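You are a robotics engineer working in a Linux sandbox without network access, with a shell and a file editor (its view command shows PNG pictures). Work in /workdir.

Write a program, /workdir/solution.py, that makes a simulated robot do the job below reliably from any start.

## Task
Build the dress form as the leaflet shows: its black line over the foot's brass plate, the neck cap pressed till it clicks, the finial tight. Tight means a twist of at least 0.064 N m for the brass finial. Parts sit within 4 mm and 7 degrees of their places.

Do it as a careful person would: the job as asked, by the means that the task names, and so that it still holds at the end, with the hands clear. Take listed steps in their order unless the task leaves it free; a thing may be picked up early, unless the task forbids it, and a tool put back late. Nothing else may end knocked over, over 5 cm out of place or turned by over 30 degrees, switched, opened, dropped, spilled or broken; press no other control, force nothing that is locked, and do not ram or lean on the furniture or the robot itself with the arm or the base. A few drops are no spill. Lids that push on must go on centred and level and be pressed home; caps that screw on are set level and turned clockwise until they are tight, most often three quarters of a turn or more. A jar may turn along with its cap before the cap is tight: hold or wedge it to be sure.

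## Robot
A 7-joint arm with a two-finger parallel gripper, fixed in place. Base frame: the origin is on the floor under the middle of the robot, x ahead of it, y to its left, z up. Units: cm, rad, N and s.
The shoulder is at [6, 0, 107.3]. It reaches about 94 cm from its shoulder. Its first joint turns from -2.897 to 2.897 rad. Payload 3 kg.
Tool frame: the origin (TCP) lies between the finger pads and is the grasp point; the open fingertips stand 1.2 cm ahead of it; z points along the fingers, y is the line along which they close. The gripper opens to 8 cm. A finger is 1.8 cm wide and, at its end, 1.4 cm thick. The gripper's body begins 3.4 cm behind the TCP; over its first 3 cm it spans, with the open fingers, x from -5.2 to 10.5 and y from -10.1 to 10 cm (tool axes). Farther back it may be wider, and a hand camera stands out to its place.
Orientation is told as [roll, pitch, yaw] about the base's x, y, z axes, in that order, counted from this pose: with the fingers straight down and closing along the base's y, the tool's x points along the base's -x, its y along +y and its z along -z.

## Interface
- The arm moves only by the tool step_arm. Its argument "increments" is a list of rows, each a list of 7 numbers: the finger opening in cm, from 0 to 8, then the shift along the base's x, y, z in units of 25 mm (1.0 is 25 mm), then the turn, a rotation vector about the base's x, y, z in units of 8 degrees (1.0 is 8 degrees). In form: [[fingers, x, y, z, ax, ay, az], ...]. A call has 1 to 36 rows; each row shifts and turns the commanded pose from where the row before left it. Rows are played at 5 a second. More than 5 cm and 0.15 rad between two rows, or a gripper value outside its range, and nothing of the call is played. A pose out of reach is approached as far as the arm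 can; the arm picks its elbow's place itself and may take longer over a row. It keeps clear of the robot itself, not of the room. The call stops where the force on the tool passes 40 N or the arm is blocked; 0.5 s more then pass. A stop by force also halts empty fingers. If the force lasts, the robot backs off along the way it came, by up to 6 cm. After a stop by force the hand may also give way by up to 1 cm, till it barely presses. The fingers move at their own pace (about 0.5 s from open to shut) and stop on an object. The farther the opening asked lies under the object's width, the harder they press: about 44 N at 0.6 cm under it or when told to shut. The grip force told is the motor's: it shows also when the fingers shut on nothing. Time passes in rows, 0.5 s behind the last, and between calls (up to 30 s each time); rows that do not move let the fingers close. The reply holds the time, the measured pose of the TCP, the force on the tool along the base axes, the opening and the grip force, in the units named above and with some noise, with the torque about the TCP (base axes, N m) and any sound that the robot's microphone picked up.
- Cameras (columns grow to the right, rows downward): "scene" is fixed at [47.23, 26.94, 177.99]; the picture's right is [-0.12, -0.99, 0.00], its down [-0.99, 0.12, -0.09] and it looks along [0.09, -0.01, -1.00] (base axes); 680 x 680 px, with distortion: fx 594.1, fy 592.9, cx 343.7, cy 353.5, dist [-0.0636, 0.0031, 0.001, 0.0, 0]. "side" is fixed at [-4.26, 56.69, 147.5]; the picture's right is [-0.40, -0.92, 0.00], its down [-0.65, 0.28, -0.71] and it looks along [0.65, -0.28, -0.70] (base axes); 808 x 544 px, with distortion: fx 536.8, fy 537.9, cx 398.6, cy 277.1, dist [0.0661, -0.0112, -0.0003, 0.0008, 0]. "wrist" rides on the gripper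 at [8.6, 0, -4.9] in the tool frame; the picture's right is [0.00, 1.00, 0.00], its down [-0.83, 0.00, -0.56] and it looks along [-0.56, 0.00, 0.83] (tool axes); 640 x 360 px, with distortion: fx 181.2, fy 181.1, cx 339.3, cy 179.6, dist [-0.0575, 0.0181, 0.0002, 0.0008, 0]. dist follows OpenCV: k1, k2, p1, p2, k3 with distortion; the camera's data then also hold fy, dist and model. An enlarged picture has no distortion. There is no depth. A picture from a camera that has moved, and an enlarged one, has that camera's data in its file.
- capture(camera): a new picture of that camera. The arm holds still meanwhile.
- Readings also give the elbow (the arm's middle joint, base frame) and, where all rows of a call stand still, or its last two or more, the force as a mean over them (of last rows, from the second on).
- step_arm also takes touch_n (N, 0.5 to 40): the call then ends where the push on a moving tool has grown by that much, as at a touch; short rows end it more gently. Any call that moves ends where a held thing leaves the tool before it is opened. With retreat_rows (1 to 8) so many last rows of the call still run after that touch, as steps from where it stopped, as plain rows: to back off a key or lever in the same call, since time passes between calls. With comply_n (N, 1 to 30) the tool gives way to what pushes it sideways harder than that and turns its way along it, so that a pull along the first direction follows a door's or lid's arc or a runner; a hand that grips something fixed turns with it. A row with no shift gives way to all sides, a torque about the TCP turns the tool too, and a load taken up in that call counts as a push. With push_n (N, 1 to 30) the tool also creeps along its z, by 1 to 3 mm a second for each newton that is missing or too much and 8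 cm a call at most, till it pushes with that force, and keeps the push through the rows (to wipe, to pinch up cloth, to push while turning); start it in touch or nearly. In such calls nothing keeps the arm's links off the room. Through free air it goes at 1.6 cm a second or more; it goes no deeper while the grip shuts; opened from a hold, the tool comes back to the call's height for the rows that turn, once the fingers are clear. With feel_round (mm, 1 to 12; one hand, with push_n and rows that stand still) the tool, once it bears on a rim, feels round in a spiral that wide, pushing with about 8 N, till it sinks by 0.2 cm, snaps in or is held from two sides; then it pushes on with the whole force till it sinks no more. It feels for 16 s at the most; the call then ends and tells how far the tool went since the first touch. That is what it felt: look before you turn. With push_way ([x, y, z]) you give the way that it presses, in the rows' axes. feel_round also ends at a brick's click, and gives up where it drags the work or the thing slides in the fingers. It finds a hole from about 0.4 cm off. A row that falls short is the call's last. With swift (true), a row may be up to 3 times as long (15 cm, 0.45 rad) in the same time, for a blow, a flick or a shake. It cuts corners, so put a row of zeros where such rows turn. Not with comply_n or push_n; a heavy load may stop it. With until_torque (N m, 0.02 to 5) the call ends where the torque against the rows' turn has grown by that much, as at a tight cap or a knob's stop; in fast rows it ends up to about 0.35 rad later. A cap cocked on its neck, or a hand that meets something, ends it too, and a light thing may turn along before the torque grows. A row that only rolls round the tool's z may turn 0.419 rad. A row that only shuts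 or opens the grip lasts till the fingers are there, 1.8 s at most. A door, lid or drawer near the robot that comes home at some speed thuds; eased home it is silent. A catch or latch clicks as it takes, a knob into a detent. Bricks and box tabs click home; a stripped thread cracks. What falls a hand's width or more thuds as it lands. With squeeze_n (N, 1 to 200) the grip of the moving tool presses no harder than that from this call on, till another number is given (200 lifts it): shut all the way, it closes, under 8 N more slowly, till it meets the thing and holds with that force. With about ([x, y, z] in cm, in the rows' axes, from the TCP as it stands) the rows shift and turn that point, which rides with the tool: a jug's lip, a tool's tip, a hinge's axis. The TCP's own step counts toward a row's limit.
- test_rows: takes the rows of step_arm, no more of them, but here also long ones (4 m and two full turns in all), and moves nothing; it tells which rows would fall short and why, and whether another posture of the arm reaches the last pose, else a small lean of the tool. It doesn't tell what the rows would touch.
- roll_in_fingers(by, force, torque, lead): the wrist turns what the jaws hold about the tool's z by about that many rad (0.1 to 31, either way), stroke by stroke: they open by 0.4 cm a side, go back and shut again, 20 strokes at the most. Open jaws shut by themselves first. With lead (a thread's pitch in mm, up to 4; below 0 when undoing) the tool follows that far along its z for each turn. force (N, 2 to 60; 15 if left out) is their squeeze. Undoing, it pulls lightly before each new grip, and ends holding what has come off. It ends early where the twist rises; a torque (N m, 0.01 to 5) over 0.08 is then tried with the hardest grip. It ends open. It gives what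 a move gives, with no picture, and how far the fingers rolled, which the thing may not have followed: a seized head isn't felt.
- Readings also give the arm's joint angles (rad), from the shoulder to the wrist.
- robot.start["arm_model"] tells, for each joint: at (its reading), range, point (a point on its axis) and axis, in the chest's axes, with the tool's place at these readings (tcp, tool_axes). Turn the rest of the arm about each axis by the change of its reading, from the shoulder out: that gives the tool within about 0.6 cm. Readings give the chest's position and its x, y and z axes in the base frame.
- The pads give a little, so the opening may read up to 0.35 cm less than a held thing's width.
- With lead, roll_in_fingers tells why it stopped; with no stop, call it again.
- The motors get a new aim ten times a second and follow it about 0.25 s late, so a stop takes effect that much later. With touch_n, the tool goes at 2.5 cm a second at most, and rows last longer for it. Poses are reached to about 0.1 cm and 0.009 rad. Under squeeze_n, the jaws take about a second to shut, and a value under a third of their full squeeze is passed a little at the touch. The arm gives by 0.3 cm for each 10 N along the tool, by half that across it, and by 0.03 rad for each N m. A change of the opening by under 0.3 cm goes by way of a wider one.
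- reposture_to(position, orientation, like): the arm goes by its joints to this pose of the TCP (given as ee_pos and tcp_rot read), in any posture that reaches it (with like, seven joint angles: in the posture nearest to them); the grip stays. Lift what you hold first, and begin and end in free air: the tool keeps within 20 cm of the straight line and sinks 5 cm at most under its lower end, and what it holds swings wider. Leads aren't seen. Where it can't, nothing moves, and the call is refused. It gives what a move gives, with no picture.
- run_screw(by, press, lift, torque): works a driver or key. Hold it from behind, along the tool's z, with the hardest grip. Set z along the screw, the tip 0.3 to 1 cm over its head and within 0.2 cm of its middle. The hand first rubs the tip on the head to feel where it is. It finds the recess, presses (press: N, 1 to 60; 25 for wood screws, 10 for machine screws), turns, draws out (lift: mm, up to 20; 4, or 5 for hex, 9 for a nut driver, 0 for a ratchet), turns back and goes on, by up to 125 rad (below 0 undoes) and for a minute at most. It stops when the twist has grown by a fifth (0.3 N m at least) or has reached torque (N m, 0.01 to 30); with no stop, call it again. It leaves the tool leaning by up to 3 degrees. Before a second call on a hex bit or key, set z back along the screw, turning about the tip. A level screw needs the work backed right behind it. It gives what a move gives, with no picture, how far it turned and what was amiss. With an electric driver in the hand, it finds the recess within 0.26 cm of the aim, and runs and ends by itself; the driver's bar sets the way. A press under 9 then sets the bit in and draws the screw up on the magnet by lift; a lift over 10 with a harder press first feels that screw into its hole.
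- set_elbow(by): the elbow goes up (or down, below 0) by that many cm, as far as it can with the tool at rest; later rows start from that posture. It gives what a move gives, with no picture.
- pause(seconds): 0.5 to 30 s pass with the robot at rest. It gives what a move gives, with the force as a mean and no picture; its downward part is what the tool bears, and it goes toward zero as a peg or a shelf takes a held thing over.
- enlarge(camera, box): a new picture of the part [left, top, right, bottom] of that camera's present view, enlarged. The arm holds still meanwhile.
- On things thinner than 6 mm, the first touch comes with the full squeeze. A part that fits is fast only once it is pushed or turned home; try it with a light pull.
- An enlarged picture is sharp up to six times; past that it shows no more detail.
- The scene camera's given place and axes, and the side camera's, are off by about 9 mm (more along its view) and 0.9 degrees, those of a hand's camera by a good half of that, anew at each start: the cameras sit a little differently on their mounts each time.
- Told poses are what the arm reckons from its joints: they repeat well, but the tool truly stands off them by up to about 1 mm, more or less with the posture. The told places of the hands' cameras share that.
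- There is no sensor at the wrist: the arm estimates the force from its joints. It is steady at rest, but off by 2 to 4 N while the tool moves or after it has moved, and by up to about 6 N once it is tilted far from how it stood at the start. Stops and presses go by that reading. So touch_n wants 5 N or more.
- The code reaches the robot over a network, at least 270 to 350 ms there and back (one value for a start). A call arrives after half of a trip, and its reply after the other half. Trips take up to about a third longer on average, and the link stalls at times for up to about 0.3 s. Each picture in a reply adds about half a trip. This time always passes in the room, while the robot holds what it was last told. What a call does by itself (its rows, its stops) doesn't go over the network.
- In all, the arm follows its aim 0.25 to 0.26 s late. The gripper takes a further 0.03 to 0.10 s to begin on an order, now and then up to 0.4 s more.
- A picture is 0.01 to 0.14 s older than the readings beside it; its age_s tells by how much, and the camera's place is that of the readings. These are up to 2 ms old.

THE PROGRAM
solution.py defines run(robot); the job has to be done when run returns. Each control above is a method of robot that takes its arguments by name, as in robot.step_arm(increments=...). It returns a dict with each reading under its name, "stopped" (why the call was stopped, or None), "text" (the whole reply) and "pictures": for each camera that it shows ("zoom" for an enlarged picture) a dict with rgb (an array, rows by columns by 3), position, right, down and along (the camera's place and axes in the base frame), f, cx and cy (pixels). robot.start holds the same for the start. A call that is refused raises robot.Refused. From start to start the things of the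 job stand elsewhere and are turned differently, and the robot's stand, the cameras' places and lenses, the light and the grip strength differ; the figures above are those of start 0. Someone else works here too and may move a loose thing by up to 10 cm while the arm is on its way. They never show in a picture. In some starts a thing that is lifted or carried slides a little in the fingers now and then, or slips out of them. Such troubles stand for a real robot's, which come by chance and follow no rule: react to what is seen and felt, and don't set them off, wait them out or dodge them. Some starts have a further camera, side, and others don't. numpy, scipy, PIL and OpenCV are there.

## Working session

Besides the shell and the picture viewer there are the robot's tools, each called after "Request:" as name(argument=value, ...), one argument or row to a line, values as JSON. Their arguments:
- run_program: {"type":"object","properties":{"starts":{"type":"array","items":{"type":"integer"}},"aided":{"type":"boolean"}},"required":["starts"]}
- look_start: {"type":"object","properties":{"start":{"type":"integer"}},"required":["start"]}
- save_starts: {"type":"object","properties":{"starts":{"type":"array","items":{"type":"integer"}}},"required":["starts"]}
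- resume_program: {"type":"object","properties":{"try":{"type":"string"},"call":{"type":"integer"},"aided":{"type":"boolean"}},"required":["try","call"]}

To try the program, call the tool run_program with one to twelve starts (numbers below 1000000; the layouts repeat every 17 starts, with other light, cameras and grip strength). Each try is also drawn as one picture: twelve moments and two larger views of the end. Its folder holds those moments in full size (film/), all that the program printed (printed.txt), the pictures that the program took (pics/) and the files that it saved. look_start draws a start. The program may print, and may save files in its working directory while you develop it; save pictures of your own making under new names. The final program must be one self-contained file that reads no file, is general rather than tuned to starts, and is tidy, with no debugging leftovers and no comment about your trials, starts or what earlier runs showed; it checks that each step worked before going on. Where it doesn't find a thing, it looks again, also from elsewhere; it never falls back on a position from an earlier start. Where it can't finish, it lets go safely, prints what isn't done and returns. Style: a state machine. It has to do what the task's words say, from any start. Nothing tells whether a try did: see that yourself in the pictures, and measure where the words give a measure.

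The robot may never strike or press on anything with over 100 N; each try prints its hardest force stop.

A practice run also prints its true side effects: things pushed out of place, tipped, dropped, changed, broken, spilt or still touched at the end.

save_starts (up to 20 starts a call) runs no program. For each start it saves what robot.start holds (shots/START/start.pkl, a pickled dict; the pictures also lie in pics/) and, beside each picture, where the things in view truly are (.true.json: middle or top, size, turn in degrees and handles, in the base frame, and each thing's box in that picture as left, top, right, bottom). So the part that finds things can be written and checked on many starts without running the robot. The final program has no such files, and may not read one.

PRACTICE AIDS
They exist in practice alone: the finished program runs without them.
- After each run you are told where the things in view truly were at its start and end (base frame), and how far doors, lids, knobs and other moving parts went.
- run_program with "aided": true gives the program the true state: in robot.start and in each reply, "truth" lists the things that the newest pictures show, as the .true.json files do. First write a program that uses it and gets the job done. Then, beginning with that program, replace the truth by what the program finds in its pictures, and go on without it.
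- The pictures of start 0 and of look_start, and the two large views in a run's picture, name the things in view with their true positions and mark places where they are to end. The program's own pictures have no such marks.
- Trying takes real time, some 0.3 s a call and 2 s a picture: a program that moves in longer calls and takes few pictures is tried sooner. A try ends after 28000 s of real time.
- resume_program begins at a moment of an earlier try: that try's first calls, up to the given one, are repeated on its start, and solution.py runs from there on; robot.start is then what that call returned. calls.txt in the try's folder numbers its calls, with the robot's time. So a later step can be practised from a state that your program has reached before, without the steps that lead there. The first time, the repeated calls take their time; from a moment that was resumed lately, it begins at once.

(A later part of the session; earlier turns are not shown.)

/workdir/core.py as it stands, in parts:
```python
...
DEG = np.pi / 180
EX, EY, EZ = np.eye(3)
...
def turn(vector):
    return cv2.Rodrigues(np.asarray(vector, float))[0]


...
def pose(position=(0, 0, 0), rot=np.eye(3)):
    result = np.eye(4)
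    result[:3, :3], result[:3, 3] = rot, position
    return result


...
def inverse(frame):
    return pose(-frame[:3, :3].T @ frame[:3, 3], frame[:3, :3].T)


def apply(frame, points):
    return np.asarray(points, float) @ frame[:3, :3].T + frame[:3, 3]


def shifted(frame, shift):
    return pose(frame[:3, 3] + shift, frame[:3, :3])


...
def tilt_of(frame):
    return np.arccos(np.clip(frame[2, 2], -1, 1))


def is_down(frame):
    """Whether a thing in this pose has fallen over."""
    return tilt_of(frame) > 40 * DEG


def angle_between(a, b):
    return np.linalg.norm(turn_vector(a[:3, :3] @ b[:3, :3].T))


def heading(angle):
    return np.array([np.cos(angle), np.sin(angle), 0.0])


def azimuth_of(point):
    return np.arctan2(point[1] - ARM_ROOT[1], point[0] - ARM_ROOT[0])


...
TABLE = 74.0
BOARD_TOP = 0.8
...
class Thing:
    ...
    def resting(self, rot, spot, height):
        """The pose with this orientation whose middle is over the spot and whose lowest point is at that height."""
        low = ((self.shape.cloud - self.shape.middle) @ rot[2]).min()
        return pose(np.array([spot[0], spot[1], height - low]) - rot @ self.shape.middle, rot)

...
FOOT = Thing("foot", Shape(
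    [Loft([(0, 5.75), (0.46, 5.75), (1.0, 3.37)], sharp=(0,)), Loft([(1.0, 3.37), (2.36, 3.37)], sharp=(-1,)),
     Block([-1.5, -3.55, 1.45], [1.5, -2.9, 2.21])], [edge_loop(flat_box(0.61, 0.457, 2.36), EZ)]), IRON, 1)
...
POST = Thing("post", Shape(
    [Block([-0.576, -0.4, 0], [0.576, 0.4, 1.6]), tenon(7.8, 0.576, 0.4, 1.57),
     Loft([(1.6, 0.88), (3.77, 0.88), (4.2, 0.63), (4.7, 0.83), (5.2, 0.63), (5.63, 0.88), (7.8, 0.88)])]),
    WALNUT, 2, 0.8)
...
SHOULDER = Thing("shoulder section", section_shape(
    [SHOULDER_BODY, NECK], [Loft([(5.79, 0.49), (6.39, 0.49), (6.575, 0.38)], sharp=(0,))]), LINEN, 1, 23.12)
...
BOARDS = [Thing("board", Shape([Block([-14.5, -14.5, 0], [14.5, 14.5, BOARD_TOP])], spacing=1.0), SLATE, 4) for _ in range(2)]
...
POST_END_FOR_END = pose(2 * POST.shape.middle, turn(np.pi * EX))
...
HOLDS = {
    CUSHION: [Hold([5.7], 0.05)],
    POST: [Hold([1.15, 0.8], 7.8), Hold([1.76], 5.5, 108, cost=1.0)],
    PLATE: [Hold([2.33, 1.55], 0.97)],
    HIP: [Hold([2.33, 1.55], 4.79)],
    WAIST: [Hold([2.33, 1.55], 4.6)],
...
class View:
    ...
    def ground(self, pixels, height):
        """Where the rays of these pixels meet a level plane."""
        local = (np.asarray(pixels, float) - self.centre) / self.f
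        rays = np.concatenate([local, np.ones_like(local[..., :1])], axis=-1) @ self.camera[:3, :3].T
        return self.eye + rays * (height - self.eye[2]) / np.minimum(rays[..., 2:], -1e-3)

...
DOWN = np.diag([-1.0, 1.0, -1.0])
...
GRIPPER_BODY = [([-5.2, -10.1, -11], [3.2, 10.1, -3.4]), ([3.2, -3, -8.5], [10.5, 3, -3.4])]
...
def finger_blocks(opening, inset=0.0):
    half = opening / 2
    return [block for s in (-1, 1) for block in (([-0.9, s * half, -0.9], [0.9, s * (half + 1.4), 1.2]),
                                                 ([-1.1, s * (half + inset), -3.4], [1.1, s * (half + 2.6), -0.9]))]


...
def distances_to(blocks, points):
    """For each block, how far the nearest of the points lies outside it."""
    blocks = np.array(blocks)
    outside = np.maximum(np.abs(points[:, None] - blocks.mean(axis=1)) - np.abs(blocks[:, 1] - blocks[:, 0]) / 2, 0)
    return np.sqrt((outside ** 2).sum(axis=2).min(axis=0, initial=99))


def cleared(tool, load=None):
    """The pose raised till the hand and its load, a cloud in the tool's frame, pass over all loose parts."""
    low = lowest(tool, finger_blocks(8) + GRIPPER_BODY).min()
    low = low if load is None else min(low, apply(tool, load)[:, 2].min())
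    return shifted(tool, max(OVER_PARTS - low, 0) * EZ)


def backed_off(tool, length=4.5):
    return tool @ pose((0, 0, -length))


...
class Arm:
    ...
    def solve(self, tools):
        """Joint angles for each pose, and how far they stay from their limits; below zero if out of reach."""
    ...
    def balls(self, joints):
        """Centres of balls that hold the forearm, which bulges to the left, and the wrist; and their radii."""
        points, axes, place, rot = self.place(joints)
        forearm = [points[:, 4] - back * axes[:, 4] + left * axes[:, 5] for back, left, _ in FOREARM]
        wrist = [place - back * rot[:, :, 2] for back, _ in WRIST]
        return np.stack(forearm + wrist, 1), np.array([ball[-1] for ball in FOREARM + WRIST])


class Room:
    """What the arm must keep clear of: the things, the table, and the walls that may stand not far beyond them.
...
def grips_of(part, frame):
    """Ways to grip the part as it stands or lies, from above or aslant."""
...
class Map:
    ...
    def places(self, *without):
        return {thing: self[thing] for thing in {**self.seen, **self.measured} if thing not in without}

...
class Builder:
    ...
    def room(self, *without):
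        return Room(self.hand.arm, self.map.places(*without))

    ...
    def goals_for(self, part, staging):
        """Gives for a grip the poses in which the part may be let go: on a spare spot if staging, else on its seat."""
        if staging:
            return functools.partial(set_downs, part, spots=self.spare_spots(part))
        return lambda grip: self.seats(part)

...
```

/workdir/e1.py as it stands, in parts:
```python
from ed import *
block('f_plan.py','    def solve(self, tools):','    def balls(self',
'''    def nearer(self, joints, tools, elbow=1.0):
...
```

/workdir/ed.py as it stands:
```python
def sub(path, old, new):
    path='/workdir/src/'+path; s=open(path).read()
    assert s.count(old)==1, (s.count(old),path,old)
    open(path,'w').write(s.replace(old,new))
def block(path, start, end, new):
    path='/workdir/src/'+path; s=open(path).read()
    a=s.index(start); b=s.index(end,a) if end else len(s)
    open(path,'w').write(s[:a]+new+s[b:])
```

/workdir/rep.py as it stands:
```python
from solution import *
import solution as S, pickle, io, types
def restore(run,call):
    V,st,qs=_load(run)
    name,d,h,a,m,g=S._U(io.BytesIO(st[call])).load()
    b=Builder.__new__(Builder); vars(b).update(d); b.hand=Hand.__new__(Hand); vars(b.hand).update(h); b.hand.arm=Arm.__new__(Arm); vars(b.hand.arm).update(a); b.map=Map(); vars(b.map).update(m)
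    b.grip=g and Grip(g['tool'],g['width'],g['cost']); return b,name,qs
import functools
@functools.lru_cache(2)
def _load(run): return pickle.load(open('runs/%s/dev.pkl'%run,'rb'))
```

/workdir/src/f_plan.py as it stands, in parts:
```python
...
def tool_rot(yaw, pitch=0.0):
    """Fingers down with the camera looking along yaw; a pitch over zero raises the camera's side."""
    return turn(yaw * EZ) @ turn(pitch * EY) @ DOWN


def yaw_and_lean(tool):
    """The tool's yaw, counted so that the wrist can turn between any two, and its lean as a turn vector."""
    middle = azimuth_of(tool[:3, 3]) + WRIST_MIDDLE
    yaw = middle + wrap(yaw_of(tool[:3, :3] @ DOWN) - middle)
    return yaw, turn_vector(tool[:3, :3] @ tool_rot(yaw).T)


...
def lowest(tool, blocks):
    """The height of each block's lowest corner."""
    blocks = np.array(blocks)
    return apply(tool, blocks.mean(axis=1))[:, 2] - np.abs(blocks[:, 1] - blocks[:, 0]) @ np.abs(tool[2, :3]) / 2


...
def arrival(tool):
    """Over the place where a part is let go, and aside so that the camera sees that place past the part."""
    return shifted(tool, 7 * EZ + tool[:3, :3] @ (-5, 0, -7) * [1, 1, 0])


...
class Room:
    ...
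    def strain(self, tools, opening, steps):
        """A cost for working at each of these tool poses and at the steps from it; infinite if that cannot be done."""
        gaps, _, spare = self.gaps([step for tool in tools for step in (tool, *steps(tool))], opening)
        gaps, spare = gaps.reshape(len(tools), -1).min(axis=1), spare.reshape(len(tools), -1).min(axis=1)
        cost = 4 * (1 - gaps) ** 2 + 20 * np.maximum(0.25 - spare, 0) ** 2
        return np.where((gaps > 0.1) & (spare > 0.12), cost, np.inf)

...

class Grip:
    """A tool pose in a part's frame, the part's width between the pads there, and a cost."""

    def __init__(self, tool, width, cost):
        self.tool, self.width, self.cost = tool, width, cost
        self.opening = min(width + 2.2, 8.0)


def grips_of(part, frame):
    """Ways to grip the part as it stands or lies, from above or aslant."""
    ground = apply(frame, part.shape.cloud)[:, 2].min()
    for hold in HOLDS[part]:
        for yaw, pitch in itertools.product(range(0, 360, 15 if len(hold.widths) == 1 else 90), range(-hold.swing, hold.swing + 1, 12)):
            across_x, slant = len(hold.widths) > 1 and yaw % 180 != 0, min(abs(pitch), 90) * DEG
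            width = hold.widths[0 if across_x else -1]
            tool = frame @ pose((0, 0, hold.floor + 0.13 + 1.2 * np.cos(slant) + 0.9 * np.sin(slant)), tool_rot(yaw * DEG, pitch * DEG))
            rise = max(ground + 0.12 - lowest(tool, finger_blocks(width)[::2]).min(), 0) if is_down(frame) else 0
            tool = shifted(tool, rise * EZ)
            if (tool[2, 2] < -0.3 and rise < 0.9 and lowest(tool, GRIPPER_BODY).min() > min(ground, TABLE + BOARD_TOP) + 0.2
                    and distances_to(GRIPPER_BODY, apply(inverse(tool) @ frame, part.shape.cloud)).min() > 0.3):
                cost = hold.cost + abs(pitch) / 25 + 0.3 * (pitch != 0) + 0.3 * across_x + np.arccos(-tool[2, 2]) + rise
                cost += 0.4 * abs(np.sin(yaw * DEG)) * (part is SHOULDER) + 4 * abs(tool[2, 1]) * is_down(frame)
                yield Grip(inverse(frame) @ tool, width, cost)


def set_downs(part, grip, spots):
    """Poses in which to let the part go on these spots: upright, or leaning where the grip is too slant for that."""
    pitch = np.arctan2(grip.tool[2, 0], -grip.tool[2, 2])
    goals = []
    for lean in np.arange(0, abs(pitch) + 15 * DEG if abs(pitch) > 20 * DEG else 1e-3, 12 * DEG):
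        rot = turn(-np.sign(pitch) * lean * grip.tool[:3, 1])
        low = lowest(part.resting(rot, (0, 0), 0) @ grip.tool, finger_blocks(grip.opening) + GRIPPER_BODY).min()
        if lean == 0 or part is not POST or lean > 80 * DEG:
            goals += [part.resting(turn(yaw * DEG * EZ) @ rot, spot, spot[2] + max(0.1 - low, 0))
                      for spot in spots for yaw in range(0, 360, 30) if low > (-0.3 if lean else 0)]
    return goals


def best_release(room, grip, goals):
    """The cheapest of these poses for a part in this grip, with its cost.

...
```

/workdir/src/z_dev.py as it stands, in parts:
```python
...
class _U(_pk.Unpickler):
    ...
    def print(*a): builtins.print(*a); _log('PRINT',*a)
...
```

```bash
cd /workdir && awk '/== #718/{n++} /== #738/{n=0} n>=1' runs/021_start159/log.txt | cut -c1-200; cat > t23.py <<'EOF'
from rep import *
import sys
run,k,a,z=sys.argv[1],int(sys.argv[2]),int(sys.argv[3]),int(sys.argv[4])
b,name,qs=restore(run,k); pl={t:f for t,f in b.map.places(*BOARDS).items() if t in b.built}; room=Room(b.hand.arm,pl); arm=b.hand.arm
prev=None
for c,p,rot,q,el,t in qs:
    if a<=c<=z:
        tool=pose(p,Rotation.from_euler('xyz',rot).as_matrix()@DOWN); q=np.array(q); ideal=arm.solve([tool])[0][0]
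        cen,r=arm.balls(np.array([q,ideal])); g=(room.tree.query(cen)[0]-r).min(1)
        body=distances_to(finger_blocks(8)+GRIPPER_BODY,apply(inverse(tool),room.points))
        F=[l for l in t.split('\n') if l.startswith(('contact','opening'))]
        print(c,p,np.round(rot,2),'dq %.2f'%np.abs(q-ideal).max(),'arm gap',g,'hand',body,F)
EOF
python t23.py 021_start159 734 722 738
```

```text
== #718 t=1428 real 1990 CARRY finial  j3 -0.09 dq 0.10 
   in_hand 0.87 shift [0.1  0.05 0.06] turn [-0.11 -0.03 -0.  ] err [ 0.1   0.06 -0.08] yaw 0.0 tilt 0.3/0
== #722 t=1436 real 2003 SEAT finial  j3 -0.04 dq 0.05 
   in_hand 0.86 shift [-0.01  0.01  0.  ] turn [ 0.03 -0.03  0.03] err [ 0.07  0.1  -0.09] yaw 0.0 tilt 0.1/0
   fit seat neck cap [0.81] moved [ 0.07  0.02 -0.  ] 0.0 err [0.15 0.04 0.03] yaw 0.0 tilt 0.7/0
     #730 step_arm {'touch_n': 6} [59.02, 36.27, 107.04] F [-0.6, -0.6, 0.4] open 2.18 stopped in row 8: the force on the tool changed by as much as was asked; the commanded pose now lies on the row's
   creep from [0.   0.   1.18] to [0.05 0.04 0.72] turn [-0.28  0.1  -0.03]
     #731 step_arm {'push_n': 10} [59.06, 36.24, 107.0] F [0.0, 0.5, 8.7] open 2.18 
     #732 step_arm {'push_n': 10, 'feel_round': 4} [59.13, 36.22, 106.97] F [-0.2, -0.7, 8.4] open 2.18 the tool went since the first touch: [0.09, -0.01, -0.01]
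== #734 t=1470 real 2083 INSPECT finial  j3 -0.02 dq 0.02 
   recognise finial 0.47 [0.47] moved [ 0.21 -0.83  0.19] err [-3.07 -1.38  0.41] yaw 0.0 tilt 10.9/7 cpu 0.1
   recognise finial 0.16 [0.21 0.1 ] moved [-0.88  1.33  0.71] err [-4.69  0.05  1.08] yaw 0.0 tilt 30.1/9 cpu 0.2
PRINT finial, inspect: it is not where it was thought to be
722 [63.3, 38.6, 113.18] [0.  0.  0.5] dq 0.05 arm gap [15.38 15.38] hand [8.81 9.95 8.73 9.95 9.95 9.95] ['contact_force: [0.5, -0.2, -1.0]', 'opening: 2.18']
725 [58.91, 36.18, 109.94] [-0.   0.   0.5] dq 0.04 arm gap [11.58 11.56] hand [5.15 6.9  5.04 6.64 7.96 8.53] ['contact_force: [-0.9, -0.5, -1.1]', 'opening: 2.18']
726 [58.97, 36.27, 108.75] [ 0.  -0.   0.5] dq 0.04 arm gap [10.32 10.37] hand [4.17 5.89 4.13 5.75 6.77 7.39] ['contact_force: [1.0, 0.7, -2.1]', 'opening: 2.18']
727 [58.99, 36.29, 107.95] [-0.   0.   0.5] dq 0.04 arm gap [9.73 9.57] hand [3.63 5.21 3.57 5.16 5.97 6.66] ['contact_force: [0.2, 0.9, -1.0]', 'opening: 2.18']
728 [58.94, 36.2, 107.67] [ 0.  -0.   0.5] dq 0.04 arm gap [9.32 9.29] hand [3.49 4.99 3.37 4.91 5.69 6.44] ['contact_force: [0.1, -1.6, -0.1]', 'opening: 2.18']
729 [58.97, 36.23, 107.5] [ 0.  -0.   0.5] dq 0.04 arm gap [9.09 9.12] hand [3.39 4.85 3.29 4.78 5.52 6.27] ['contact_force: [0.9, -1.4, 0.1]', 'opening: 2.18']
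730 [59.02, 36.27, 107.04] [-0.   0.   0.5] dq 0.04 arm gap [8.71 8.67] hand [3.14 4.49 3.02 4.4  5.06 5.85] ['contact_force: [-0.6, -0.6, 0.4]', 'opening: 2.18']
731 [59.06, 36.24, 107.0] [-0.   0.   0.5] dq 0.04 arm gap [8.69 8.63] hand [3.15 4.48 2.97 4.35 5.02 5.8 ] ['contact_force: [0.0, 0.5, 8.7]', 'opening: 2.18']
732 [59.13, 36.22, 106.97] [-0.   0.   0.5] dq 0.02 arm gap [8.63 8.6 ] hand [3.18 4.5  2.9  4.29 4.99 5.75] ['contact_force: [-0.2, -0.7, 8.4]', 'opening: 2.18']
733 [59.15, 36.17, 107.0] [-0.   0.   0.5] dq 0.02 arm gap [8.76 8.63] hand [3.24 4.56 2.88 4.28 5.02 5.78] ['contact_force: [0.0, -1.4, 0.2]', 'opening: 4.49']
734 [59.1, 36.27, 111.06] [-0.   0.   0.5] dq 0.02 arm gap [12.7  12.69] hand [6.12 7.83 5.85 7.58 9.08 9.52] ['contact_force: [-0.6, -2.1, -1.2]', 'opening: 4.49']
735 [56.56, 34.76, 117.13] [ 0.   -0.26  0.53] dq 0.01 arm gap [19.03 19.03] hand [9.95 9.95 9.95 9.95 9.95 9.95] ['contact_force: [0.8, -0.8, -2.0]', 'opening: 7.99']
737 [57.04, 37.36, 117.38] [-0.01 -0.27 -0.79] dq 0.01 arm gap [19.08 19.12] hand [9.95 9.95 9.95 9.95 9.95 9.95] ['contact_force: [-1.1, -1.4, -2.1]', 'opening: 7.99']
```

```bash
cd /workdir && for s in 158 167; do echo ---- $s; grep -v "rightway\|CHOOSE" runs/021_start$s/log.txt | cut -c1-170 | tac | awk '/FORCED DROP/{n++} n<1' | tac | awk '!/INSPECT/ || n++<3' | awk '!(/recognise/ && r++>5) && !(/PLAN/ && p++>1)' | head -30; done; echo ---- 166; grep -v "rightway\|CHOOSE" runs/021_start166/log.txt | cut -c1-190 | awk '/INSPECT finial/{n++} n>=3' | grep -v "RECOVER\|PLAN\|INSPECT finial\|step_arm {'touch" | sed -n '1,22p'
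```

```text
---- 158
== #126 t=248 real 414 RECOVER post  j3 -0.29 dq 0.29 
== #128 t=252 real 417 INSPECT pin cushion  j3 -0.29 dq 0.29 
   recognise pin cushion 0.82 [0.82] moved [-0.08 -0.15  0.15] err [-0.23 -0.22  0.11] yaw 0.0 tilt 2.7/0 cpu 0.1
   recognise pin cushion 0.79 [0.82 0.76] moved [ 0.07  0.17 -0.17] err [-0.17 -0.07 -0.05] yaw 0.0 tilt 1.2/0 cpu 0.2
== #136 t=264 real 432 SEEK post  j3 -0.02 dq 0.00 
   located post [42.26 48.18 75.26] tilt 90 err [0.14 0.7  0.36] yaw 7.4 tilt 90.0/90
== #151 t=280 real 486 INSPECT post  j3 -0.01 dq 0.01 
   recognise post 0.75 [0.75] moved [ 0.19 -0.04 -0.58] err [-0.   -0.14 -0.15] yaw 85.0 tilt 89.4/90 cpu 3.4
   recognise post 0.76 [0.77 0.74] moved [-0.14  0.06  0.17] err [-0.12 -0.07 -0.07] yaw 84.9 tilt 90.1/90 cpu 6.4
== #164 t=334 real 537 PLAN post  j3 0.00 dq 0.01 
== #164 t=334 real 537 INSPECT post  j3 0.00 dq 0.01 
   recognise post 0.79 [0.79] moved [ 2.69 -9.    0.08] err [-0.14 -0.1  -0.01] yaw 84.9 tilt 90.7/90 cpu 3.5
   recognise post 0.75 [0.72 0.78] moved [ 0.06  0.01 -0.08] err [-0.11 -0.1  -0.03] yaw -86.0 tilt 90.0/90 cpu 6.0
== #170 t=354 real 563 PLAN post  j3 -0.19 dq 0.18 
== #249 t=600 real 927 GIVE_UP post  j3 -0.12 dq 0.17 
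PRINT Not done: the post, the oval plate, the hip section, the waist section, the bust section, the shoulder section, the neck cap, the finial, the black line over the br
== #249 t=600 real 927 FINISH post  j3 -0.12 dq 0.17 
TRUE yaws [('foot', 0), ('post', 37), ('oval', -31), ('hip ', -158), ('wais', -97), ('bust', 1), ('shou', -15)]
---- 167
== #430 t=843 real 1268 RECOVER neck cap  j3 0.00 dq 0.00 
== #432 t=847 real 1271 INSPECT shoulder section  j3 0.01 dq 0.01 
   recognise shoulder section 0.75 [0.75] moved [ 0.05  0.04 -0.06] err [ 0.06 -0.02 -0.14] yaw 0.3 tilt 0.4/0 cpu 0.3
   recognise shoulder section 0.66 [0.59 0.72] moved [-0.02 -0.01  0.03] err [ 0.02 -0.03 -0.1 ] yaw 0.3 tilt 0.3/0 cpu 0.4
== #437 t=856 real 1283 SEEK neck cap  j3 0.02 dq 0.02 
   located neck cap [69.6  16.39 76.14] tilt 139 err [-0.45  0.16 -0.52] yaw 0.0 tilt 138.6/138
== #451 t=870 real 1325 INSPECT neck cap  j3 -0.07 dq 0.09 
   recognise neck cap 0.93 [0.93] moved [0.02 0.03 0.55] err [-0.04  0.01  0.03] yaw 0.0 tilt 138.6/138 cpu 0.8
   recognise neck cap 0.90 [0.89 0.9 ] moved [ 0.05 -0.06 -0.05] err [-0.01 -0.03 -0.04] yaw 0.0 tilt 139.4/138 cpu 1.3
== #461 t=903 real 1355 PLAN neck cap  j3 0.13 dq 0.15 
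== #461 t=903 real 1363 GRASP neck cap staging j3 0.13 dq 0.15 grip pitch 120 cost 6.9
   fit grasp neck cap [0.81] moved [-0.   -0.02 -0.04] -0.7 err [-0.01 -0.05 -0.07] yaw 0.0 tilt 139.0/138
     #469 step_arm {'touch_n': 6} [70.79, 16.38, 76.76] F [0.6, 1.3, 3.3] open 4.98 
   creep from [0.79 0.74 2.83] to [0.09 0.05 0.08] turn [0.16 0.22 0.3 ]
     #470 step_arm {'squeeze_n': 40} [70.74, 16.39, 76.69] F [0.0, 1.6, 0.9] open 2.77 
== #471 t=932 real 1392 CARRY neck cap staging j3 0.02 dq 0.02 
   in_hand 0.83 shift [-0.09  0.09  0.05] turn [-0.62  0.42  2.53] err [-0.05 -0.05 -0.06] yaw 0.0 tilt 137.8/137
== #475 t=946 real 1418 PUT_ASIDE neck cap staging j3 0.19 dq 0.18 lean 84
   in_hand 0.89 shift [ 0.03  0.01 -0.01] turn [-0.05  0.28  0.09] err [ 0.03 -0.06 -0.04] yaw 0.0 tilt 83.5/83
     #478 step_arm {'touch_n': 6} [25.71, 54.68, 76.78] F [0.0, 1.0, 1.8] open 2.77 stopped in row 11: the force on the tool changed by as much as was asked; the commande
   creep from [-0.01  0.04  2.18] to [-0.09  0.05  1.16] turn [ 0.02 -0.27  0.08]
== #480 t=956 real 1433 INSPECT neck cap  j3 0.18 dq 0.18 
   recognise neck cap 0.87 [0.87] moved [-0.6  -1.41  0.37] err [ 0.04  0.05 -0.17] yaw 0.0 tilt 138.3/138 cpu 0.8
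   recognise neck cap 0.88 [0.9  0.85] moved [-0.06 -0.1   0.14] err [-0.03 -0.05 -0.03] yaw 0.0 tilt 138.0/138 cpu 1.3
== #485 t=966 real 1447 PLAN neck cap  j3 -0.04 dq 0.03 
== #485 t=966 real 1457 GRASP neck cap staging j3 -0.04 dq 0.03 grip pitch -108 cost 6.5
   fit grasp neck cap [0.92] moved [-0.01 -0.01  0.02] -0.0 err [-0.03 -0.06 -0.01] yaw 0.0 tilt 138.0/138
     #491 step_arm {'touch_n': 6} [24.78, 52.96, 76.82] F [0.5, -2.8, 2.3] open 5.07 
   creep from [-1.31 -0.8   2.49] to [-0.05  0.05  0.09] turn [-0.4  -0.   -0.06]
     #492 step_arm {'squeeze_n': 40} [24.78, 52.96, 76.82] F [0.5, -2.6, 2.3] open 2.83 
---- 166
   recognise finial 0.87 [0.87] moved [ 0.03  0.01 -0.07] err [-0.05  0.17 -0.04] yaw 0.0 tilt 89.4/90 cpu 0.9
   recognise finial 0.83 [0.85 0.82] moved [-0.03  0.    0.08] err [-0.07  0.17 -0.01] yaw 0.0 tilt 91.4/90 cpu 1.3
== #584 t=1103 real 1519 GRASP finial  j3 -0.02 dq 0.01 grip pitch 96 cost 5.3
   fit grasp finial [0.9] moved [-0.02 -0.02  0.02] 0.2 err [-0.08  0.16  0.02] yaw 0.0 tilt 91.0/90
   creep from [-0.36  0.17  3.01] to [-0.19  0.06  0.63] turn [0.23 0.06 0.25]
PRINT finial, grasp: the fingers met something
   recognise finial 0.85 [0.85] moved [-0.01 -0.02 -0.01] err [-0.09  0.15  0.02] yaw 0.0 tilt 89.8/90 cpu 0.9
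   recognise finial 0.84 [0.86 0.82] moved [0.   0.01 0.  ] err [-0.08  0.16  0.01] yaw 0.0 tilt 90.9/90 cpu 1.3
== #601 t=1138 real 1558 GRASP finial  j3 -0.14 dq 0.13 grip pitch 96 cost 6.6
   fit grasp finial [0.9] moved [ 0.02 -0.01  0.04] -0.1 err [-0.06  0.16  0.05] yaw 0.0 tilt 90.8/90
   creep from [-0.03  0.26  3.01] to [-0.02  0.08  0.38] turn [-0.05 -0.05 -0.42]
PRINT finial, grasp: the fingers met something
   recognise finial 0.85 [0.85] moved [-0.01 -0.   -0.03] err [-0.12  0.15  0.02] yaw 0.0 tilt 89.2/90 cpu 0.7
   recognise finial 0.85 [0.85 0.84] moved [-0.    0.02  0.03] err [-0.09  0.18  0.  ] yaw 0.0 tilt 91.3/90 cpu 1.3
== #617 t=1173 real 1594 GRASP finial  j3 -0.03 dq 0.02 grip pitch -96 cost 5.5
   fit grasp finial [0.87] moved [0.   0.01 0.01] -0.0 err [-0.09  0.19  0.02] yaw 0.0 tilt 91.2/90
   creep from [-0.44  0.11  2.91] to [-0.09  0.07  0.63] turn [0.03 0.12 0.16]
PRINT finial, grasp: the fingers met something
   recognise finial 0.90 [0.9] moved [-0.    0.07  0.11] err [-0.11  0.25  0.1 ] yaw 0.0 tilt 91.4/90 cpu 0.9
   recognise finial 0.88 [0.87 0.88] moved [ 0.01 -0.07 -0.09] err [-0.09  0.18  0.03] yaw 0.0 tilt 90.5/90 cpu 1.2
== #629 t=1195 real 1621 GRASP finial  j3 0.00 dq 0.01 grip pitch 96 cost 8.9
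   fit grasp finial [0.91] moved [ 0.03 -0.03 -0.  ] -0.0 err [-0.06  0.15  0.03] yaw 0.0 tilt 90.6/90
```

```bash
cd /workdir && grep -v "rightway\|CHOOSE" runs/021_start166/log.txt | cut -c1-260 | tac | awk '/GRASP finial/{n++} n<1||(n==1&&/GRASP finial/)' | tac | sed -n '1,24p'; cat > t24.py <<'EOF'
from rep import *
b,name,qs=restore('021_start158',164); print(name)
p=POST; fr=b.map[p]; room=b.room(p); print(fr, b.map[FOOT][:3,3], azimuth_of(fr[:3,3])/DEG)
for f in (fr,fr@POST_END_FOR_END):
  gs=sorted(grips_of(p,f),key=lambda g:g.cost); print(len(gs))
  for g in gs[:6]:
    load=apply(inverse(g.tool),p.shape.cloud); t=f@g.tool
    gaps,j,spare=room.gaps([t,backed_off(t),cleared(backed_off(t)),cleared(t,load)],g.opening)
    print('p%.0f w%.1f'%(np.arctan2(g.tool[2,0],-g.tool[2,2])/DEG,g.width),t[:3,3],gaps,spare,distances_to(finger_blocks(g.opening)+GRIPPER_BODY,apply(inverse(t),room.points)))
EOF
python t24.py
```

```text
== #735 t=1406 real 1848 GRASP finial  j3 -0.02 dq 0.01 grip pitch 96 cost 18.9
   fit grasp finial [0.89] moved [ 0.06 -0.01 -0.02] -0.1 err [-0.06  0.15  0.03] yaw 0.0 tilt 91.1/90
     #743 step_arm {'touch_n': 6} [82.85, 16.88, 75.79] F [1.4, 0.3, 1.7] open 4.44 
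   creep from [0.05 0.28 3.03] to [-0.02  0.11  0.17] turn [-0.02  0.06  0.14]
     #744 step_arm {'squeeze_n': 40} [82.83, 16.86, 75.75] F [0.2, -0.1, 1.6] open 2.18 
== #745 t=1430 real 1868 CARRY finial  j3 0.02 dq 0.02 
   in_hand 0.88 shift [0.08 0.02 0.15] turn [-0.08  0.68 -0.03] err [-0.01  0.05  0.1 ] yaw 0.0 tilt 90.4/90
== #747 t=1436 real 1877 SEAT finial  j3 -0.08 dq 0.07 
   in_hand 0.87 shift [-0.14  0.    0.19] turn [-0.01  0.32 -0.2 ] err [ 0.08  0.12 -0.05] yaw 0.0 tilt 0.5/0
   fit seat neck cap [0.] moved [0. 0. 0.] 0.0 err [-0.01 -0.02 -0.02] yaw 0.0 tilt 0.8/0
== #749 t=1436 real 1880 REFIND finial  j3 -0.08 dq 0.07 
   recognise neck cap 0.87 [0.87] moved [ 0.03  0.03 -0.1 ] err [ 0.02 -0.   -0.12] yaw 0.0 tilt 0.4/0 cpu 0.2
   recognise neck cap 0.88 [0.89 0.86] moved [-0.02 -0.06  0.09] err [ 0.02 -0.05 -0.02] yaw 0.0 tilt 1.3/0 cpu 0.2
== #762 t=1458 real 1909 CARRY finial  j3 0.01 dq 0.01 
   in_hand 0.91 shift [-0.05  0.    0.03] turn [-0.02 -0.16 -0.08] err [-0.    0.01  0.1 ] yaw 0.0 tilt 125.1/125
== #768 t=1470 real 1926 SEAT finial  j3 0.18 dq 0.18 
   in_hand 0.88 shift [ 0.01  0.   -0.01] turn [-0.    0.04 -0.1 ] err [ 0.02  0.11 -0.1 ] yaw 0.0 tilt 0.3/0
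   fit seat neck cap [0.] moved [0. 0. 0.] 0.0 err [ 0.02 -0.05 -0.02] yaw 0.0 tilt 1.3/0
== #770 t=1470 real 1929 REFIND finial  j3 0.18 dq 0.18 
   recognise neck cap 0.88 [0.88] moved [ 0.03  0.07 -0.11] err [ 0.03  0.01 -0.13] yaw 0.0 tilt 0.4/0 cpu 0.2
   recognise neck cap 0.82 [0.93 0.71] moved [-0.01  0.05  0.09] err [ 0.01  0.05 -0.04] yaw 0.0 tilt 0.3/0 cpu 0.2
== #777 t=1484 real 1953 CARRY finial  j3 -0.00 dq 0.00 
   in_hand 0.88 shift [-0.01  0.    0.01] turn [-0.01  0.02  0.1 ] err [0.03 0.01 0.1 ] yaw 0.0 tilt 124.7/124
== #780 t=1492 real 1966 SEAT finial  j3 0.04 dq 0.04 
INSPECT
[[-0.09  0.95  0.29 42.01]
 [-0.03  0.29 -0.96 47.41]
 [-1.   -0.09 -0.   74.85]
 [ 0.    0.    0.    1.  ]] [51.03 41.02 73.94] 52.78171918419278
15
p-60 w0.8 [44.74 38.51 75.73] [-0.12  1.    1.    1.  ] [0.89 0.83 0.78 0.8 ] [2.64 3.27 0.   0.   0.   2.15]
p-72 w0.8 [44.7  38.66 75.66] [-0.12  1.    1.    1.  ] [0.74 0.68 0.59 0.57] [2.63 3.34 0.   0.   0.   2.02]
p72 w0.8 [44.7  38.66 75.66] [-0.12  1.    1.    1.  ] [0.88 0.83 0.8  0.8 ] [0.   0.   2.63 3.34 0.   2.73]
p-84 w0.8 [44.64 38.85 75.53] [-0.12  1.    1.    1.  ] [0.3  0.27 0.23 0.22] [2.62 3.33 0.   0.   0.   2.04]
p84 w0.8 [44.64 38.85 75.53] [-0.12  1.    1.    1.  ] [0.89 0.86 0.84 0.84] [0.   0.   2.62 3.33 0.   2.54]
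p-72 w1.8 [44.02 40.85 75.7 ] [-0.12  1.    1.    1.  ] [0.69 0.64 0.55 0.53] [3.22 3.67 0.   0.   0.   3.09]
17
p-60 w0.8 [42.03 47.35 75.73] [-0.12  0.96  1.    1.  ] [0.89 0.92 1.02 1.07] [0.86 1.08 0.   1.3  0.47 4.8 ]
p72 w0.8 [42.07 47.21 75.66] [-1. -1. -1. -1.] [-1. -1. -1. -1.] [0.   1.52 0.93 1.38 2.15 0.71]
p-72 w0.8 [42.07 47.21 75.66] [-0.12  1.    1.    1.  ] [0.97 1.03 1.12 1.16] [0.93 1.38 0.   1.52 1.63 3.26]
p84 w0.8 [42.13 47.01 75.53] [-1. -1. -1. -1.] [-1. -1. -1. -1.] [0.   1.7  1.02 1.6  1.26 2.75]
p-84 w0.8 [42.13 47.01 75.53] [-0.12  1.    1.    1.  ] [1.02 1.11 1.12 1.09] [1.02 1.6  0.   1.7  2.48 1.76]
p72 w1.8 [42.75 45.01 75.7 ] [-1. -1. -1. -1.] [-1. -1. -1. -1.] [0.92 1.74 0.49 2.05 1.68 0.74]
```

```bash
cd /workdir && grep -n -B4 -A6 "while it set its elbow" runs/021_start166/log.txt | cut -c1-330; grep -c "" runs/021_start166/log.txt; grep -h "reposture" runs/021_*/log.txt | cut -c1-260 | head; python t19.py 021 | awk '{ if ($11<3 || $5>0.5) print }' | tail -22
```

```text
539-   in_hand 0.89 shift [ 0.  0. -0.] turn [ 0.01  0.14 -0.11] err [ 0.07  0.13 -0.01] yaw 0.0 tilt 0.2/1
540-   fit seat neck cap [0.] moved [0. 0. 0.] 0.0 err [ 0.01 -0.05 -0.02] yaw 0.0 tilt 1.2/0
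541-== #930 t=1736 real 2355 REFIND finial  j3 0.17 dq 0.17 
542-     #932 reposture_to {} [38.21, 15.79, 128.07] F [2.1, -0.5, -0.5] open 0.0 heard: thud, thud, thud, thud | stopped: the held thing left the tool; the commanded pose is now the measured one
543:PRINT finial, refind: the arm was stopped while it set its elbow
544-== #932 t=1744 real 2367 RECOVER finial  j3 -0.04 dq 0.04 
545-     #933 step_arm {} [38.21, 15.74, 128.08] F [2.7, -0.4, 0.2] open 4.49 heard: thud, thud
546-== #933 t=1745 real 2370 CHOOSE finial  j3 -0.04 dq 0.04 
547-== #933 t=1745 real 2370 INSPECT neck cap  j3 -0.04 dq 0.04 
548-   recognise neck cap 0.91 [0.91] moved [-0.02  0.01 -0.05] err [-0.02 -0.04 -0.06] yaw 0.0 tilt 1.1/0 cpu 0.1
549-   recognise neck cap 0.93 [0.95 0.9 ] moved [-0.   -0.01  0.02] err [-0.03 -0.05 -0.04] yaw 0.0 tilt 0.9/0 cpu 0.2
581
     #932 reposture_to {} [38.21, 15.79, 128.07] F [2.1, -0.5, -0.5] open 0.0 heard: thud, thud, thud, thud | stopped: the held thing left the tool; the commanded pose is now the measured one
start156 224 INSPECT dq 0.55 j3 0.55 minj6 0.16 j5travel 0.00 gap 33.3 ideal 33.4 r 41 j2 0.01
start157 463 SCREW dq 0.58 j3 0.58 minj6 1.08 j5travel 0.01 gap 8.1 ideal 8.1 r 58 j2 0.14
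start157 464 SCREW dq 0.66 j3 0.66 minj6 1.09 j5travel 0.00 gap 8.0 ideal 8.0 r 58 j2 0.14
start157 465 SCREW dq 0.66 j3 0.66 minj6 1.09 j5travel 0.00 gap 8.0 ideal 8.0 r 58 j2 0.14
start157 466 SCREW dq 0.67 j3 0.67 minj6 1.09 j5travel 0.00 gap 12.5 ideal 12.5 r 58 j2 0.11
start157 467 INSPECT dq 0.66 j3 0.66 minj6 1.20 j5travel 0.09 gap 14.6 ideal 14.5 r 59 j2 0.12
start159 483 GRASP dq 0.15 j3 -0.16 minj6 0.94 j5travel 0.02 gap 1.3 ideal 1.6 r 59 j2 0.64
start159 485 GRASP dq 0.15 j3 -0.17 minj6 0.92 j5travel 0.02 gap 1.5 ideal 1.4 r 59 j2 0.67
start159 581 GRASP dq 0.01 j3 0.00 minj6 1.30 j5travel 0.02 gap 1.0 ideal 1.0 r 62 j2 0.83
start159 583 GRASP dq 0.01 j3 0.00 minj6 1.27 j5travel 0.01 gap 1.1 ideal 1.0 r 61 j2 0.84
start160 434 GRASP dq 0.13 j3 -0.04 minj6 0.25 j5travel 0.01 gap 1.3 ideal 2.4 r 59 j2 0.65
start160 435 GRASP dq 0.13 j3 -0.04 minj6 0.25 j5travel 0.00 gap 1.4 ideal 2.4 r 59 j2 0.65
start162 441 GRASP dq 0.26 j3 -0.17 minj6 0.14 j5travel 0.39 gap 1.2 ideal 2.6 r 56 j2 0.34
start162 451 GRASP dq 0.15 j3 -0.22 minj6 0.06 j5travel 0.77 gap 1.0 ideal 1.0 r 55 j2 0.36
start162 452 GRASP dq 0.09 j3 -0.18 minj6 0.36 j5travel 0.13 gap 0.7 ideal 0.8 r 55 j2 0.49
start162 454 GRASP dq 0.08 j3 -0.17 minj6 0.37 j5travel 0.01 gap 0.6 ideal 0.5 r 56 j2 0.54
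start162 455 GRASP dq 0.05 j3 -0.16 minj6 0.35 j5travel 0.05 gap 1.2 ideal 1.2 r 58 j2 0.62
start162 456 GRASP dq 0.05 j3 -0.16 minj6 0.35 j5travel 0.00 gap 1.2 ideal 1.2 r 58 j2 0.62
start162 457 GRASP dq 0.08 j3 -0.18 minj6 0.34 j5travel 0.06 gap 0.9 ideal 0.9 r 58 j2 0.56
start166 413 GRASP dq 0.13 j3 0.12 minj6 0.44 j5travel 0.00 gap 1.3 ideal 1.7 r 54 j2 0.48
start166 414 GRASP dq 0.13 j3 0.12 minj6 0.44 j5travel 0.00 gap 1.3 ideal 1.8 r 54 j2 0.48
6029 min j6 percentiles [-0.06 -0.03  0.05  0.14  0.24]
```

```bash
cd /workdir && for s in 156 166 162; do echo --- $s; grep -B9 "did not go onto" runs/021_start$s/log.txt | grep -v "^== .*\(RECOVER\|CARRY\)" | cut -c1-170; done; grep "GRASP finial" runs/021_start162/log.txt
```

```text
--- 156
   in_hand 0.84 shift [0.12 0.01 0.01] turn [-0.08  0.31  0.  ] err [ 0.07  0.01 -0.09] yaw 0.0 tilt 0.3/0
== #134 t=260 real 435 SEAT pin cushion  j3 0.00 dq 0.00 
   in_hand 0.81 shift [-0.02  0.01  0.01] turn [ 0.09 -0.12  0.05] err [ 0.08  0.01 -0.11] yaw 0.0 tilt 0.4/1
   fit seat foot [0.85] moved [ 0.04 -0.   -0.  ] 0.0 err [0.1  0.02 0.01] yaw 0.5 tilt 0.0/0
     #142 step_arm {'touch_n': 6} [52.42, 20.22, 78.67] F [1.0, -0.9, 2.4] open 5.48 stopped in row 4: the force on the tool changed by as much as was asked; the commande
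   creep from [ 0.02 -0.01  1.33] to [ 0.02 -0.02  1.33] turn [-0.18  0.32 -0.31]
     #143 step_arm {'push_n': 10} [52.44, 20.24, 78.66] F [-1.0, -2.2, 9.6] open 5.48 
     #144 step_arm {'push_n': 10, 'feel_round': 4} [52.12, 20.1, 78.24] F [0.7, -5.5, 9.2] open 5.44 the tool went since the first touch: [-0.32, -0.14, -0.39]
PRINT pin cushion, seat: it did not go onto its seat
--- 166
   in_hand 0.78 shift [ 0.    0.   -0.03] turn [-0.13 -0.49 -0.17] err [-0.01  0.01  0.02] yaw 0.3 tilt 0.5/1
== #292 t=550 real 793 SEAT hip section  j3 0.17 dq 0.17 
   in_hand 0.69 shift [-0.01  0.    0.01] turn [-0.05 -0.05  0.13] err [ 0.    0.06 -0.05] yaw -0.1 tilt 0.3/0
   fit seat oval plate [0.8] moved [ 0.03 -0.   -0.  ] 0.2 err [0.01 0.   0.03] yaw 0.2 tilt 0.4/0
     #300 step_arm {'touch_n': 6} [39.84, 22.32, 91.6] F [2.8, -1.1, 0.4] open 1.56 stopped in row 6: the force on the tool changed by as much as was asked; the commanded
   creep from [-0.05  0.01  2.79] to [0.06 0.02 2.47] turn [-0.03 -0.15  0.18]
     #301 step_arm {'push_n': 10} [39.85, 22.36, 91.56] F [-1.2, -1.1, 9.3] open 1.56 
     #302 step_arm {'push_n': 10, 'feel_round': 4} [39.8, 22.36, 91.55] F [2.1, 0.8, 3.5] open 1.56 the tool went since the first touch: [-0.05, 0.0, -0.01]
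PRINT hip section, seat: it did not go onto its seat
--- 162
   in_hand 0.87 shift [ 0.24  0.   -0.12] turn [-0.02 -0.13  0.29] err [ 0.08 -0.04  0.25] yaw 0.0 tilt 125.2/125
== #462 t=945 real 1358 SEAT finial  j3 0.06 dq 0.05 
   in_hand 0.85 shift [-0.04  0.    0.04] turn [-0.    0.04  0.05] err [-0.02  0.   -0.28] yaw 0.0 tilt 0.3/0
   fit seat neck cap [0.72] moved [-0.22  0.17  0.01] 0.0 err [-0.31  0.25 -0.01] yaw 0.0 tilt 0.3/0
     #470 step_arm {'touch_n': 6} [50.74, 26.87, 106.51] F [4.4, -1.0, 1.5] open 2.15 stopped in row 8: the force on the tool changed by as much as was asked; the command
   creep from [-0.    0.02  1.17] to [-0.04  0.04  0.72] turn [-0.04  0.14  0.11]
     #471 step_arm {'push_n': 10} [50.72, 26.9, 106.47] F [4.7, -0.4, 11.1] open 2.15 
     #472 step_arm {'push_n': 10, 'feel_round': 4} [50.87, 26.9, 106.5] F [3.0, 0.7, 6.8] open 2.15 the tool went since the first touch: [0.11, 0.01, 0.02]
PRINT finial, seat: it did not go onto its seat
--
   in_hand 0.85 shift [ 0.  0. -0.] turn [ 0.    0.55 -0.21] err [ 0.03  0.01 -0.27] yaw 0.0 tilt 0.4/0
== #475 t=980 real 1447 SEAT finial  j3 0.12 dq 0.10 
   in_hand 0.87 shift [-0.01  0.    0.  ] turn [-0.   -0.14  0.03] err [-0.06 -0.01 -0.27] yaw 0.0 tilt 0.1/0
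   fit seat neck cap [0.7] moved [-0.1   0.03  0.01] 0.0 err [-0.41  0.18 -0.01] yaw 0.0 tilt 0.3/0
     #483 step_arm {'touch_n': 6} [50.67, 26.85, 106.52] F [2.0, 0.8, 2.2] open 2.15 stopped in row 6: the force on the tool changed by as much as was asked; the commande
   creep from [0.01 0.   1.13] to [-0.02 -0.01  0.73] turn [-0.18  0.15 -0.17]
     #484 step_arm {'push_n': 10} [50.67, 26.87, 106.49] F [2.3, 0.4, 9.4] open 2.15 
     #485 step_arm {'push_n': 10, 'feel_round': 4} [50.78, 26.89, 106.48] F [3.0, 1.2, 7.8] open 2.15 the tool went since the first touch: [0.08, 0.0, -0.01]
PRINT finial, seat: it did not go onto its seat
--
   in_hand 0.85 shift [-0. -0. -0.] turn [ 0.01  0.42 -0.06] err [ 0.01 -0.02 -0.24] yaw 0.0 tilt 0.9/1
== #488 t=1014 real 1535 SEAT finial  j3 0.17 dq 0.15 
   in_hand 0.87 shift [-0.  0.  0.] turn [-0.    0.05 -0.07] err [-0.01  0.01 -0.18] yaw 0.0 tilt 0.3/0
   fit seat neck cap [0.72] moved [ 0.02 -0.01  0.  ] 0.0 err [-0.39  0.17 -0.  ] yaw 0.0 tilt 0.4/0
     #496 step_arm {'touch_n': 6} [50.68, 26.82, 106.52] F [2.9, -1.6, 1.1] open 2.15 stopped in row 7: the force on the tool changed by as much as was asked; the command
   creep from [0.03 0.06 1.17] to [-0.02 -0.03  0.74] turn [-0.05  0.18 -0.16]
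     #497 step_arm {'push_n': 10} [50.7, 26.84, 106.48] F [2.5, -1.3, 8.4] open 2.15 
     #498 step_arm {'push_n': 10, 'feel_round': 4} [50.77, 26.87, 106.48] F [2.2, 0.5, 7.7] open 2.15 the tool went since the first touch: [0.08, 0.0, 0.01]
PRINT finial, seat: it did not go onto its seat
== #63 t=135 real 291 GRASP finial staging j3 0.02 dq 0.01 grip pitch 0 cost 0.0
== #99 t=209 real 423 GRASP finial staging j3 0.06 dq 0.06 grip pitch -144 cost 7.1
== #440 t=899 real 1311 GRASP finial  j3 -0.18 dq 0.19 grip pitch -84 cost 4.9
== #530 t=1109 real 1707 GRASP finial  j3 0.04 dq 0.05 grip pitch -60 cost 3.9
```

```bash
cd /workdir && cat > e2.py <<'EOF'
from ed import *
block('f_plan.py','class Grip:',None,
'''class Grip:
    """A tool pose in a part's frame, the part's width between the pads there, a cost, and the room left round the part.

    In a pinch the part may turn in ways that are not foreseen.
    """

    def __init__(self, tool, width, cost, room=2.2, pinch=False):
        self.tool, self.width, self.cost, self.pinch = tool, width, cost, pinch
        self.opening = min(width + room, 8.0)

    @property
    def pitch(self):
        return np.arctan2(self.tool[2, 0], -self.tool[2, 2])


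def rise_needed(tool, width, ground):
    """How far the tool has to go up for the hand to clear the ground."""
    return max(ground + 0.12 - lowest(tool, finger_blocks(width)[::2]).min(),
               min(ground, TABLE + BOARD_TOP) + 0.25 - lowest(tool, GRIPPER_BODY).min(), 0)


def grips_of(part, frame):
    """Ways to grip the part at its holds as it stands or lies, from above or aslant."""
    cloud, down = apply(frame, part.shape.cloud), is_down(frame)
    for hold in HOLDS[part]:
        for yaw, pitch in itertools.product(range(0, 360, 15 if len(hold.widths) == 1 else 90),
                                            range(-hold.swing, hold.swing + 1, 6 if down else 12)):
            across_x, slant = len(hold.widths) > 1 and yaw % 180 != 0, min(abs(pitch), 90) * DEG
            width = hold.widths[0 if across_x else -1]
            tool = frame @ pose((0, 0, hold.floor + 0.13 + 1.2 * np.cos(slant) + 0.9 * np.sin(slant)), tool_rot(yaw * DEG, pitch * DEG))
            rise = rise_needed(tool, width, cloud[:, 2].min() - 0.3 * (not down))
            tool = shifted(tool, rise * EZ)
            if tool[2, 2] < -0.3 and rise <= 0.8 * down and distances_to(GRIPPER_BODY, apply(inverse(tool), cloud)).min() > 0.3:
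                cost = hold.cost + abs(pitch) / 25 + 0.3 * (pitch != 0) + 0.3 * across_x + np.arccos(-tool[2, 2]) + rise
                cost += 0.4 * abs(np.sin(yaw * DEG)) * (part is SHOULDER) + 4 * abs(tool[2, 1]) * down
                yield Grip(inverse(frame) @ tool, width, cost)
                yield Grip(inverse(frame) @ tool, width, cost + 2, 0.9)


def pinches_of(part, frame):
    """Ways to pinch the part across its whole width, only to move it."""
    cloud = apply(frame, part.shape.cloud)
    for yaw, pitch in itertools.product(range(0, 360, 15), range(-24, 49, 12)):
        tool = pose(cloud.mean(axis=0), tool_rot(yaw * DEG, pitch * DEG))
        low, high = (extreme(apply(inverse(tool), cloud), axis=0) for extreme in (np.min, np.max))
        tool, width = tool @ pose((0, (low[1] + high[1]) / 2, min(low[2] + 3.0, 0))), high[1] - low[1]
        tool = shifted(tool, rise_needed(tool, width, cloud[:, 2].min()) * EZ)
        x, y, z = apply(inverse(tool), cloud).T
        padded = y[(np.abs(x) < 0.9) & (np.abs(z) < 1.1)]
        firmness = (padded.max(initial=0) - padded.min(initial=0)) / width
        if width < 7 and firmness > 0.85:
            yield Grip(inverse(frame) @ tool, width, abs(pitch) / 25 + 20 * (1 - firmness), 1.0, pinch=True)


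def set_downs(part, grip, spots):
    """Poses in which to let the part go on these spots: upright, or where the grip is too slant, leaning and just over them."""
    goals = []
    for lean in np.arange(0, abs(grip.pitch) + 15 * DEG if abs(grip.pitch) > 20 * DEG else 1e-3, 6 * DEG):
        rot = tool_rot(0, grip.pitch - np.sign(grip.pitch) * lean) @ grip.tool[:3, :3].T
        tool = part.resting(rot, (0, 0), 0) @ grip.tool
        height = max(0.1 - lowest(tool, finger_blocks(grip.opening) + GRIPPER_BODY).min(), 0)
        if height < 4.5 and tool[2, 2] < 0 and (part is not POST or not 3 * DEG < tilt_of(rot) < 80 * DEG):
            goals += [part.resting(turn(yaw * DEG * EZ) @ rot, spot, spot[2] + height) for spot in spots for yaw in range(0, 360, 30)]
    return goals


def height_over_board(part, frame):
    return apply(frame, part.shape.cloud)[:, 2].min() - TABLE - BOARD_TOP


def best_release(room, part, grip, goals, bound=np.inf):
    """The cheapest of these poses for a part in this grip, with its cost, if that is under the bound.

    A part that has to be let go leaning should lean little and fall little; if it will lie, its top should point to the robot.
    """
    def drawback(goal):
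        tool = goal @ grip.tool
        azimuth, fall = azimuth_of(tool[:3, 3]), height_over_board(part, goal) if goal[2, 3] < TABLE + 8 and part.seat else 0
        return (0.1 * abs(yaw_and_lean(tool)[0] - azimuth) + min(tilt_of(goal), 100 * DEG) / (8 * DEG) + 0.7 * max(fall, 0)
                + (tilt_of(goal) > 60 * DEG) * (2 + goal[:3, 2] @ heading(azimuth)))

    drawbacks = np.array([drawback(goal) for goal in goals])
    order, best = np.argsort(drawbacks), (np.inf, None)
    for chunk in (order[first:first + 24] for first in range(0, len(goals), 24)):
        if drawbacks[chunk[0]] >= min(best[0], bound):
            break
        costs = drawbacks[chunk] + room.strain([goals[i] @ grip.tool for i in chunk], grip.opening, lambda tool: (
            backed_off(tool), arrival(tool), cleared(arrival(tool))))
        best = min(best, (costs.min(), goals[chunk[costs.argmin()]]), key=lambda item: item[0])
    return best


def best_grip(room, part, frame, goals_for, failed=(), ways=grips_of):
    """The cheapest grip that takes the part from its pose to one of the goals for that grip: the cost and the grip, if any.

    Tool poses like those that have failed cost more.
    """
    grips, best = list(ways(part, frame)), (np.inf, None)
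    for grip in grips:
        grip.cost += 2 * sum(angle_between(frame @ grip.tool, tool) < 0.3 for tool in failed)
    for grip in sorted(grips, key=lambda grip: grip.cost):
        if grip.cost >= best[0]:
            break
        load = apply(inverse(grip.tool), part.shape.cloud)
        cost = grip.cost + room.strain([frame @ grip.tool], grip.opening,
                                       lambda tool: (backed_off(tool), cleared(backed_off(tool)), cleared(tool, load)))[0]
        if cost < best[0]:
            cost += best_release(room, part, grip, goals_for(grip), best[0] - cost)[0]
            best = min(best, (cost, grip), key=lambda item: item[0])
    return best

''')
sub('f_plan.py','''        azimuth, fall = azimuth_of(tool[:3, 3]), height_over_board(part, goal) if goal[2, 3] < TABLE + 8 and part.seat else 0
        return (0.1 * abs(yaw_and_lean(tool)[0] - azimuth) + min(tilt_of(goal), 100 * DEG) / (8 * DEG) + 0.7 * max(fall, 0)
''','''        azimuth, fall = azimuth_of(tool[:3, 3]), 0 if hasattr(goal, "x") else height_over_board(part, goal)
        return (0.1 * abs(yaw_and_lean(tool)[0] - azimuth) + tilt_of(goal) / (8 * DEG) + 0.7 * max(fall, 0)
''')
EOF
echo
```

```text
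(no output)
```

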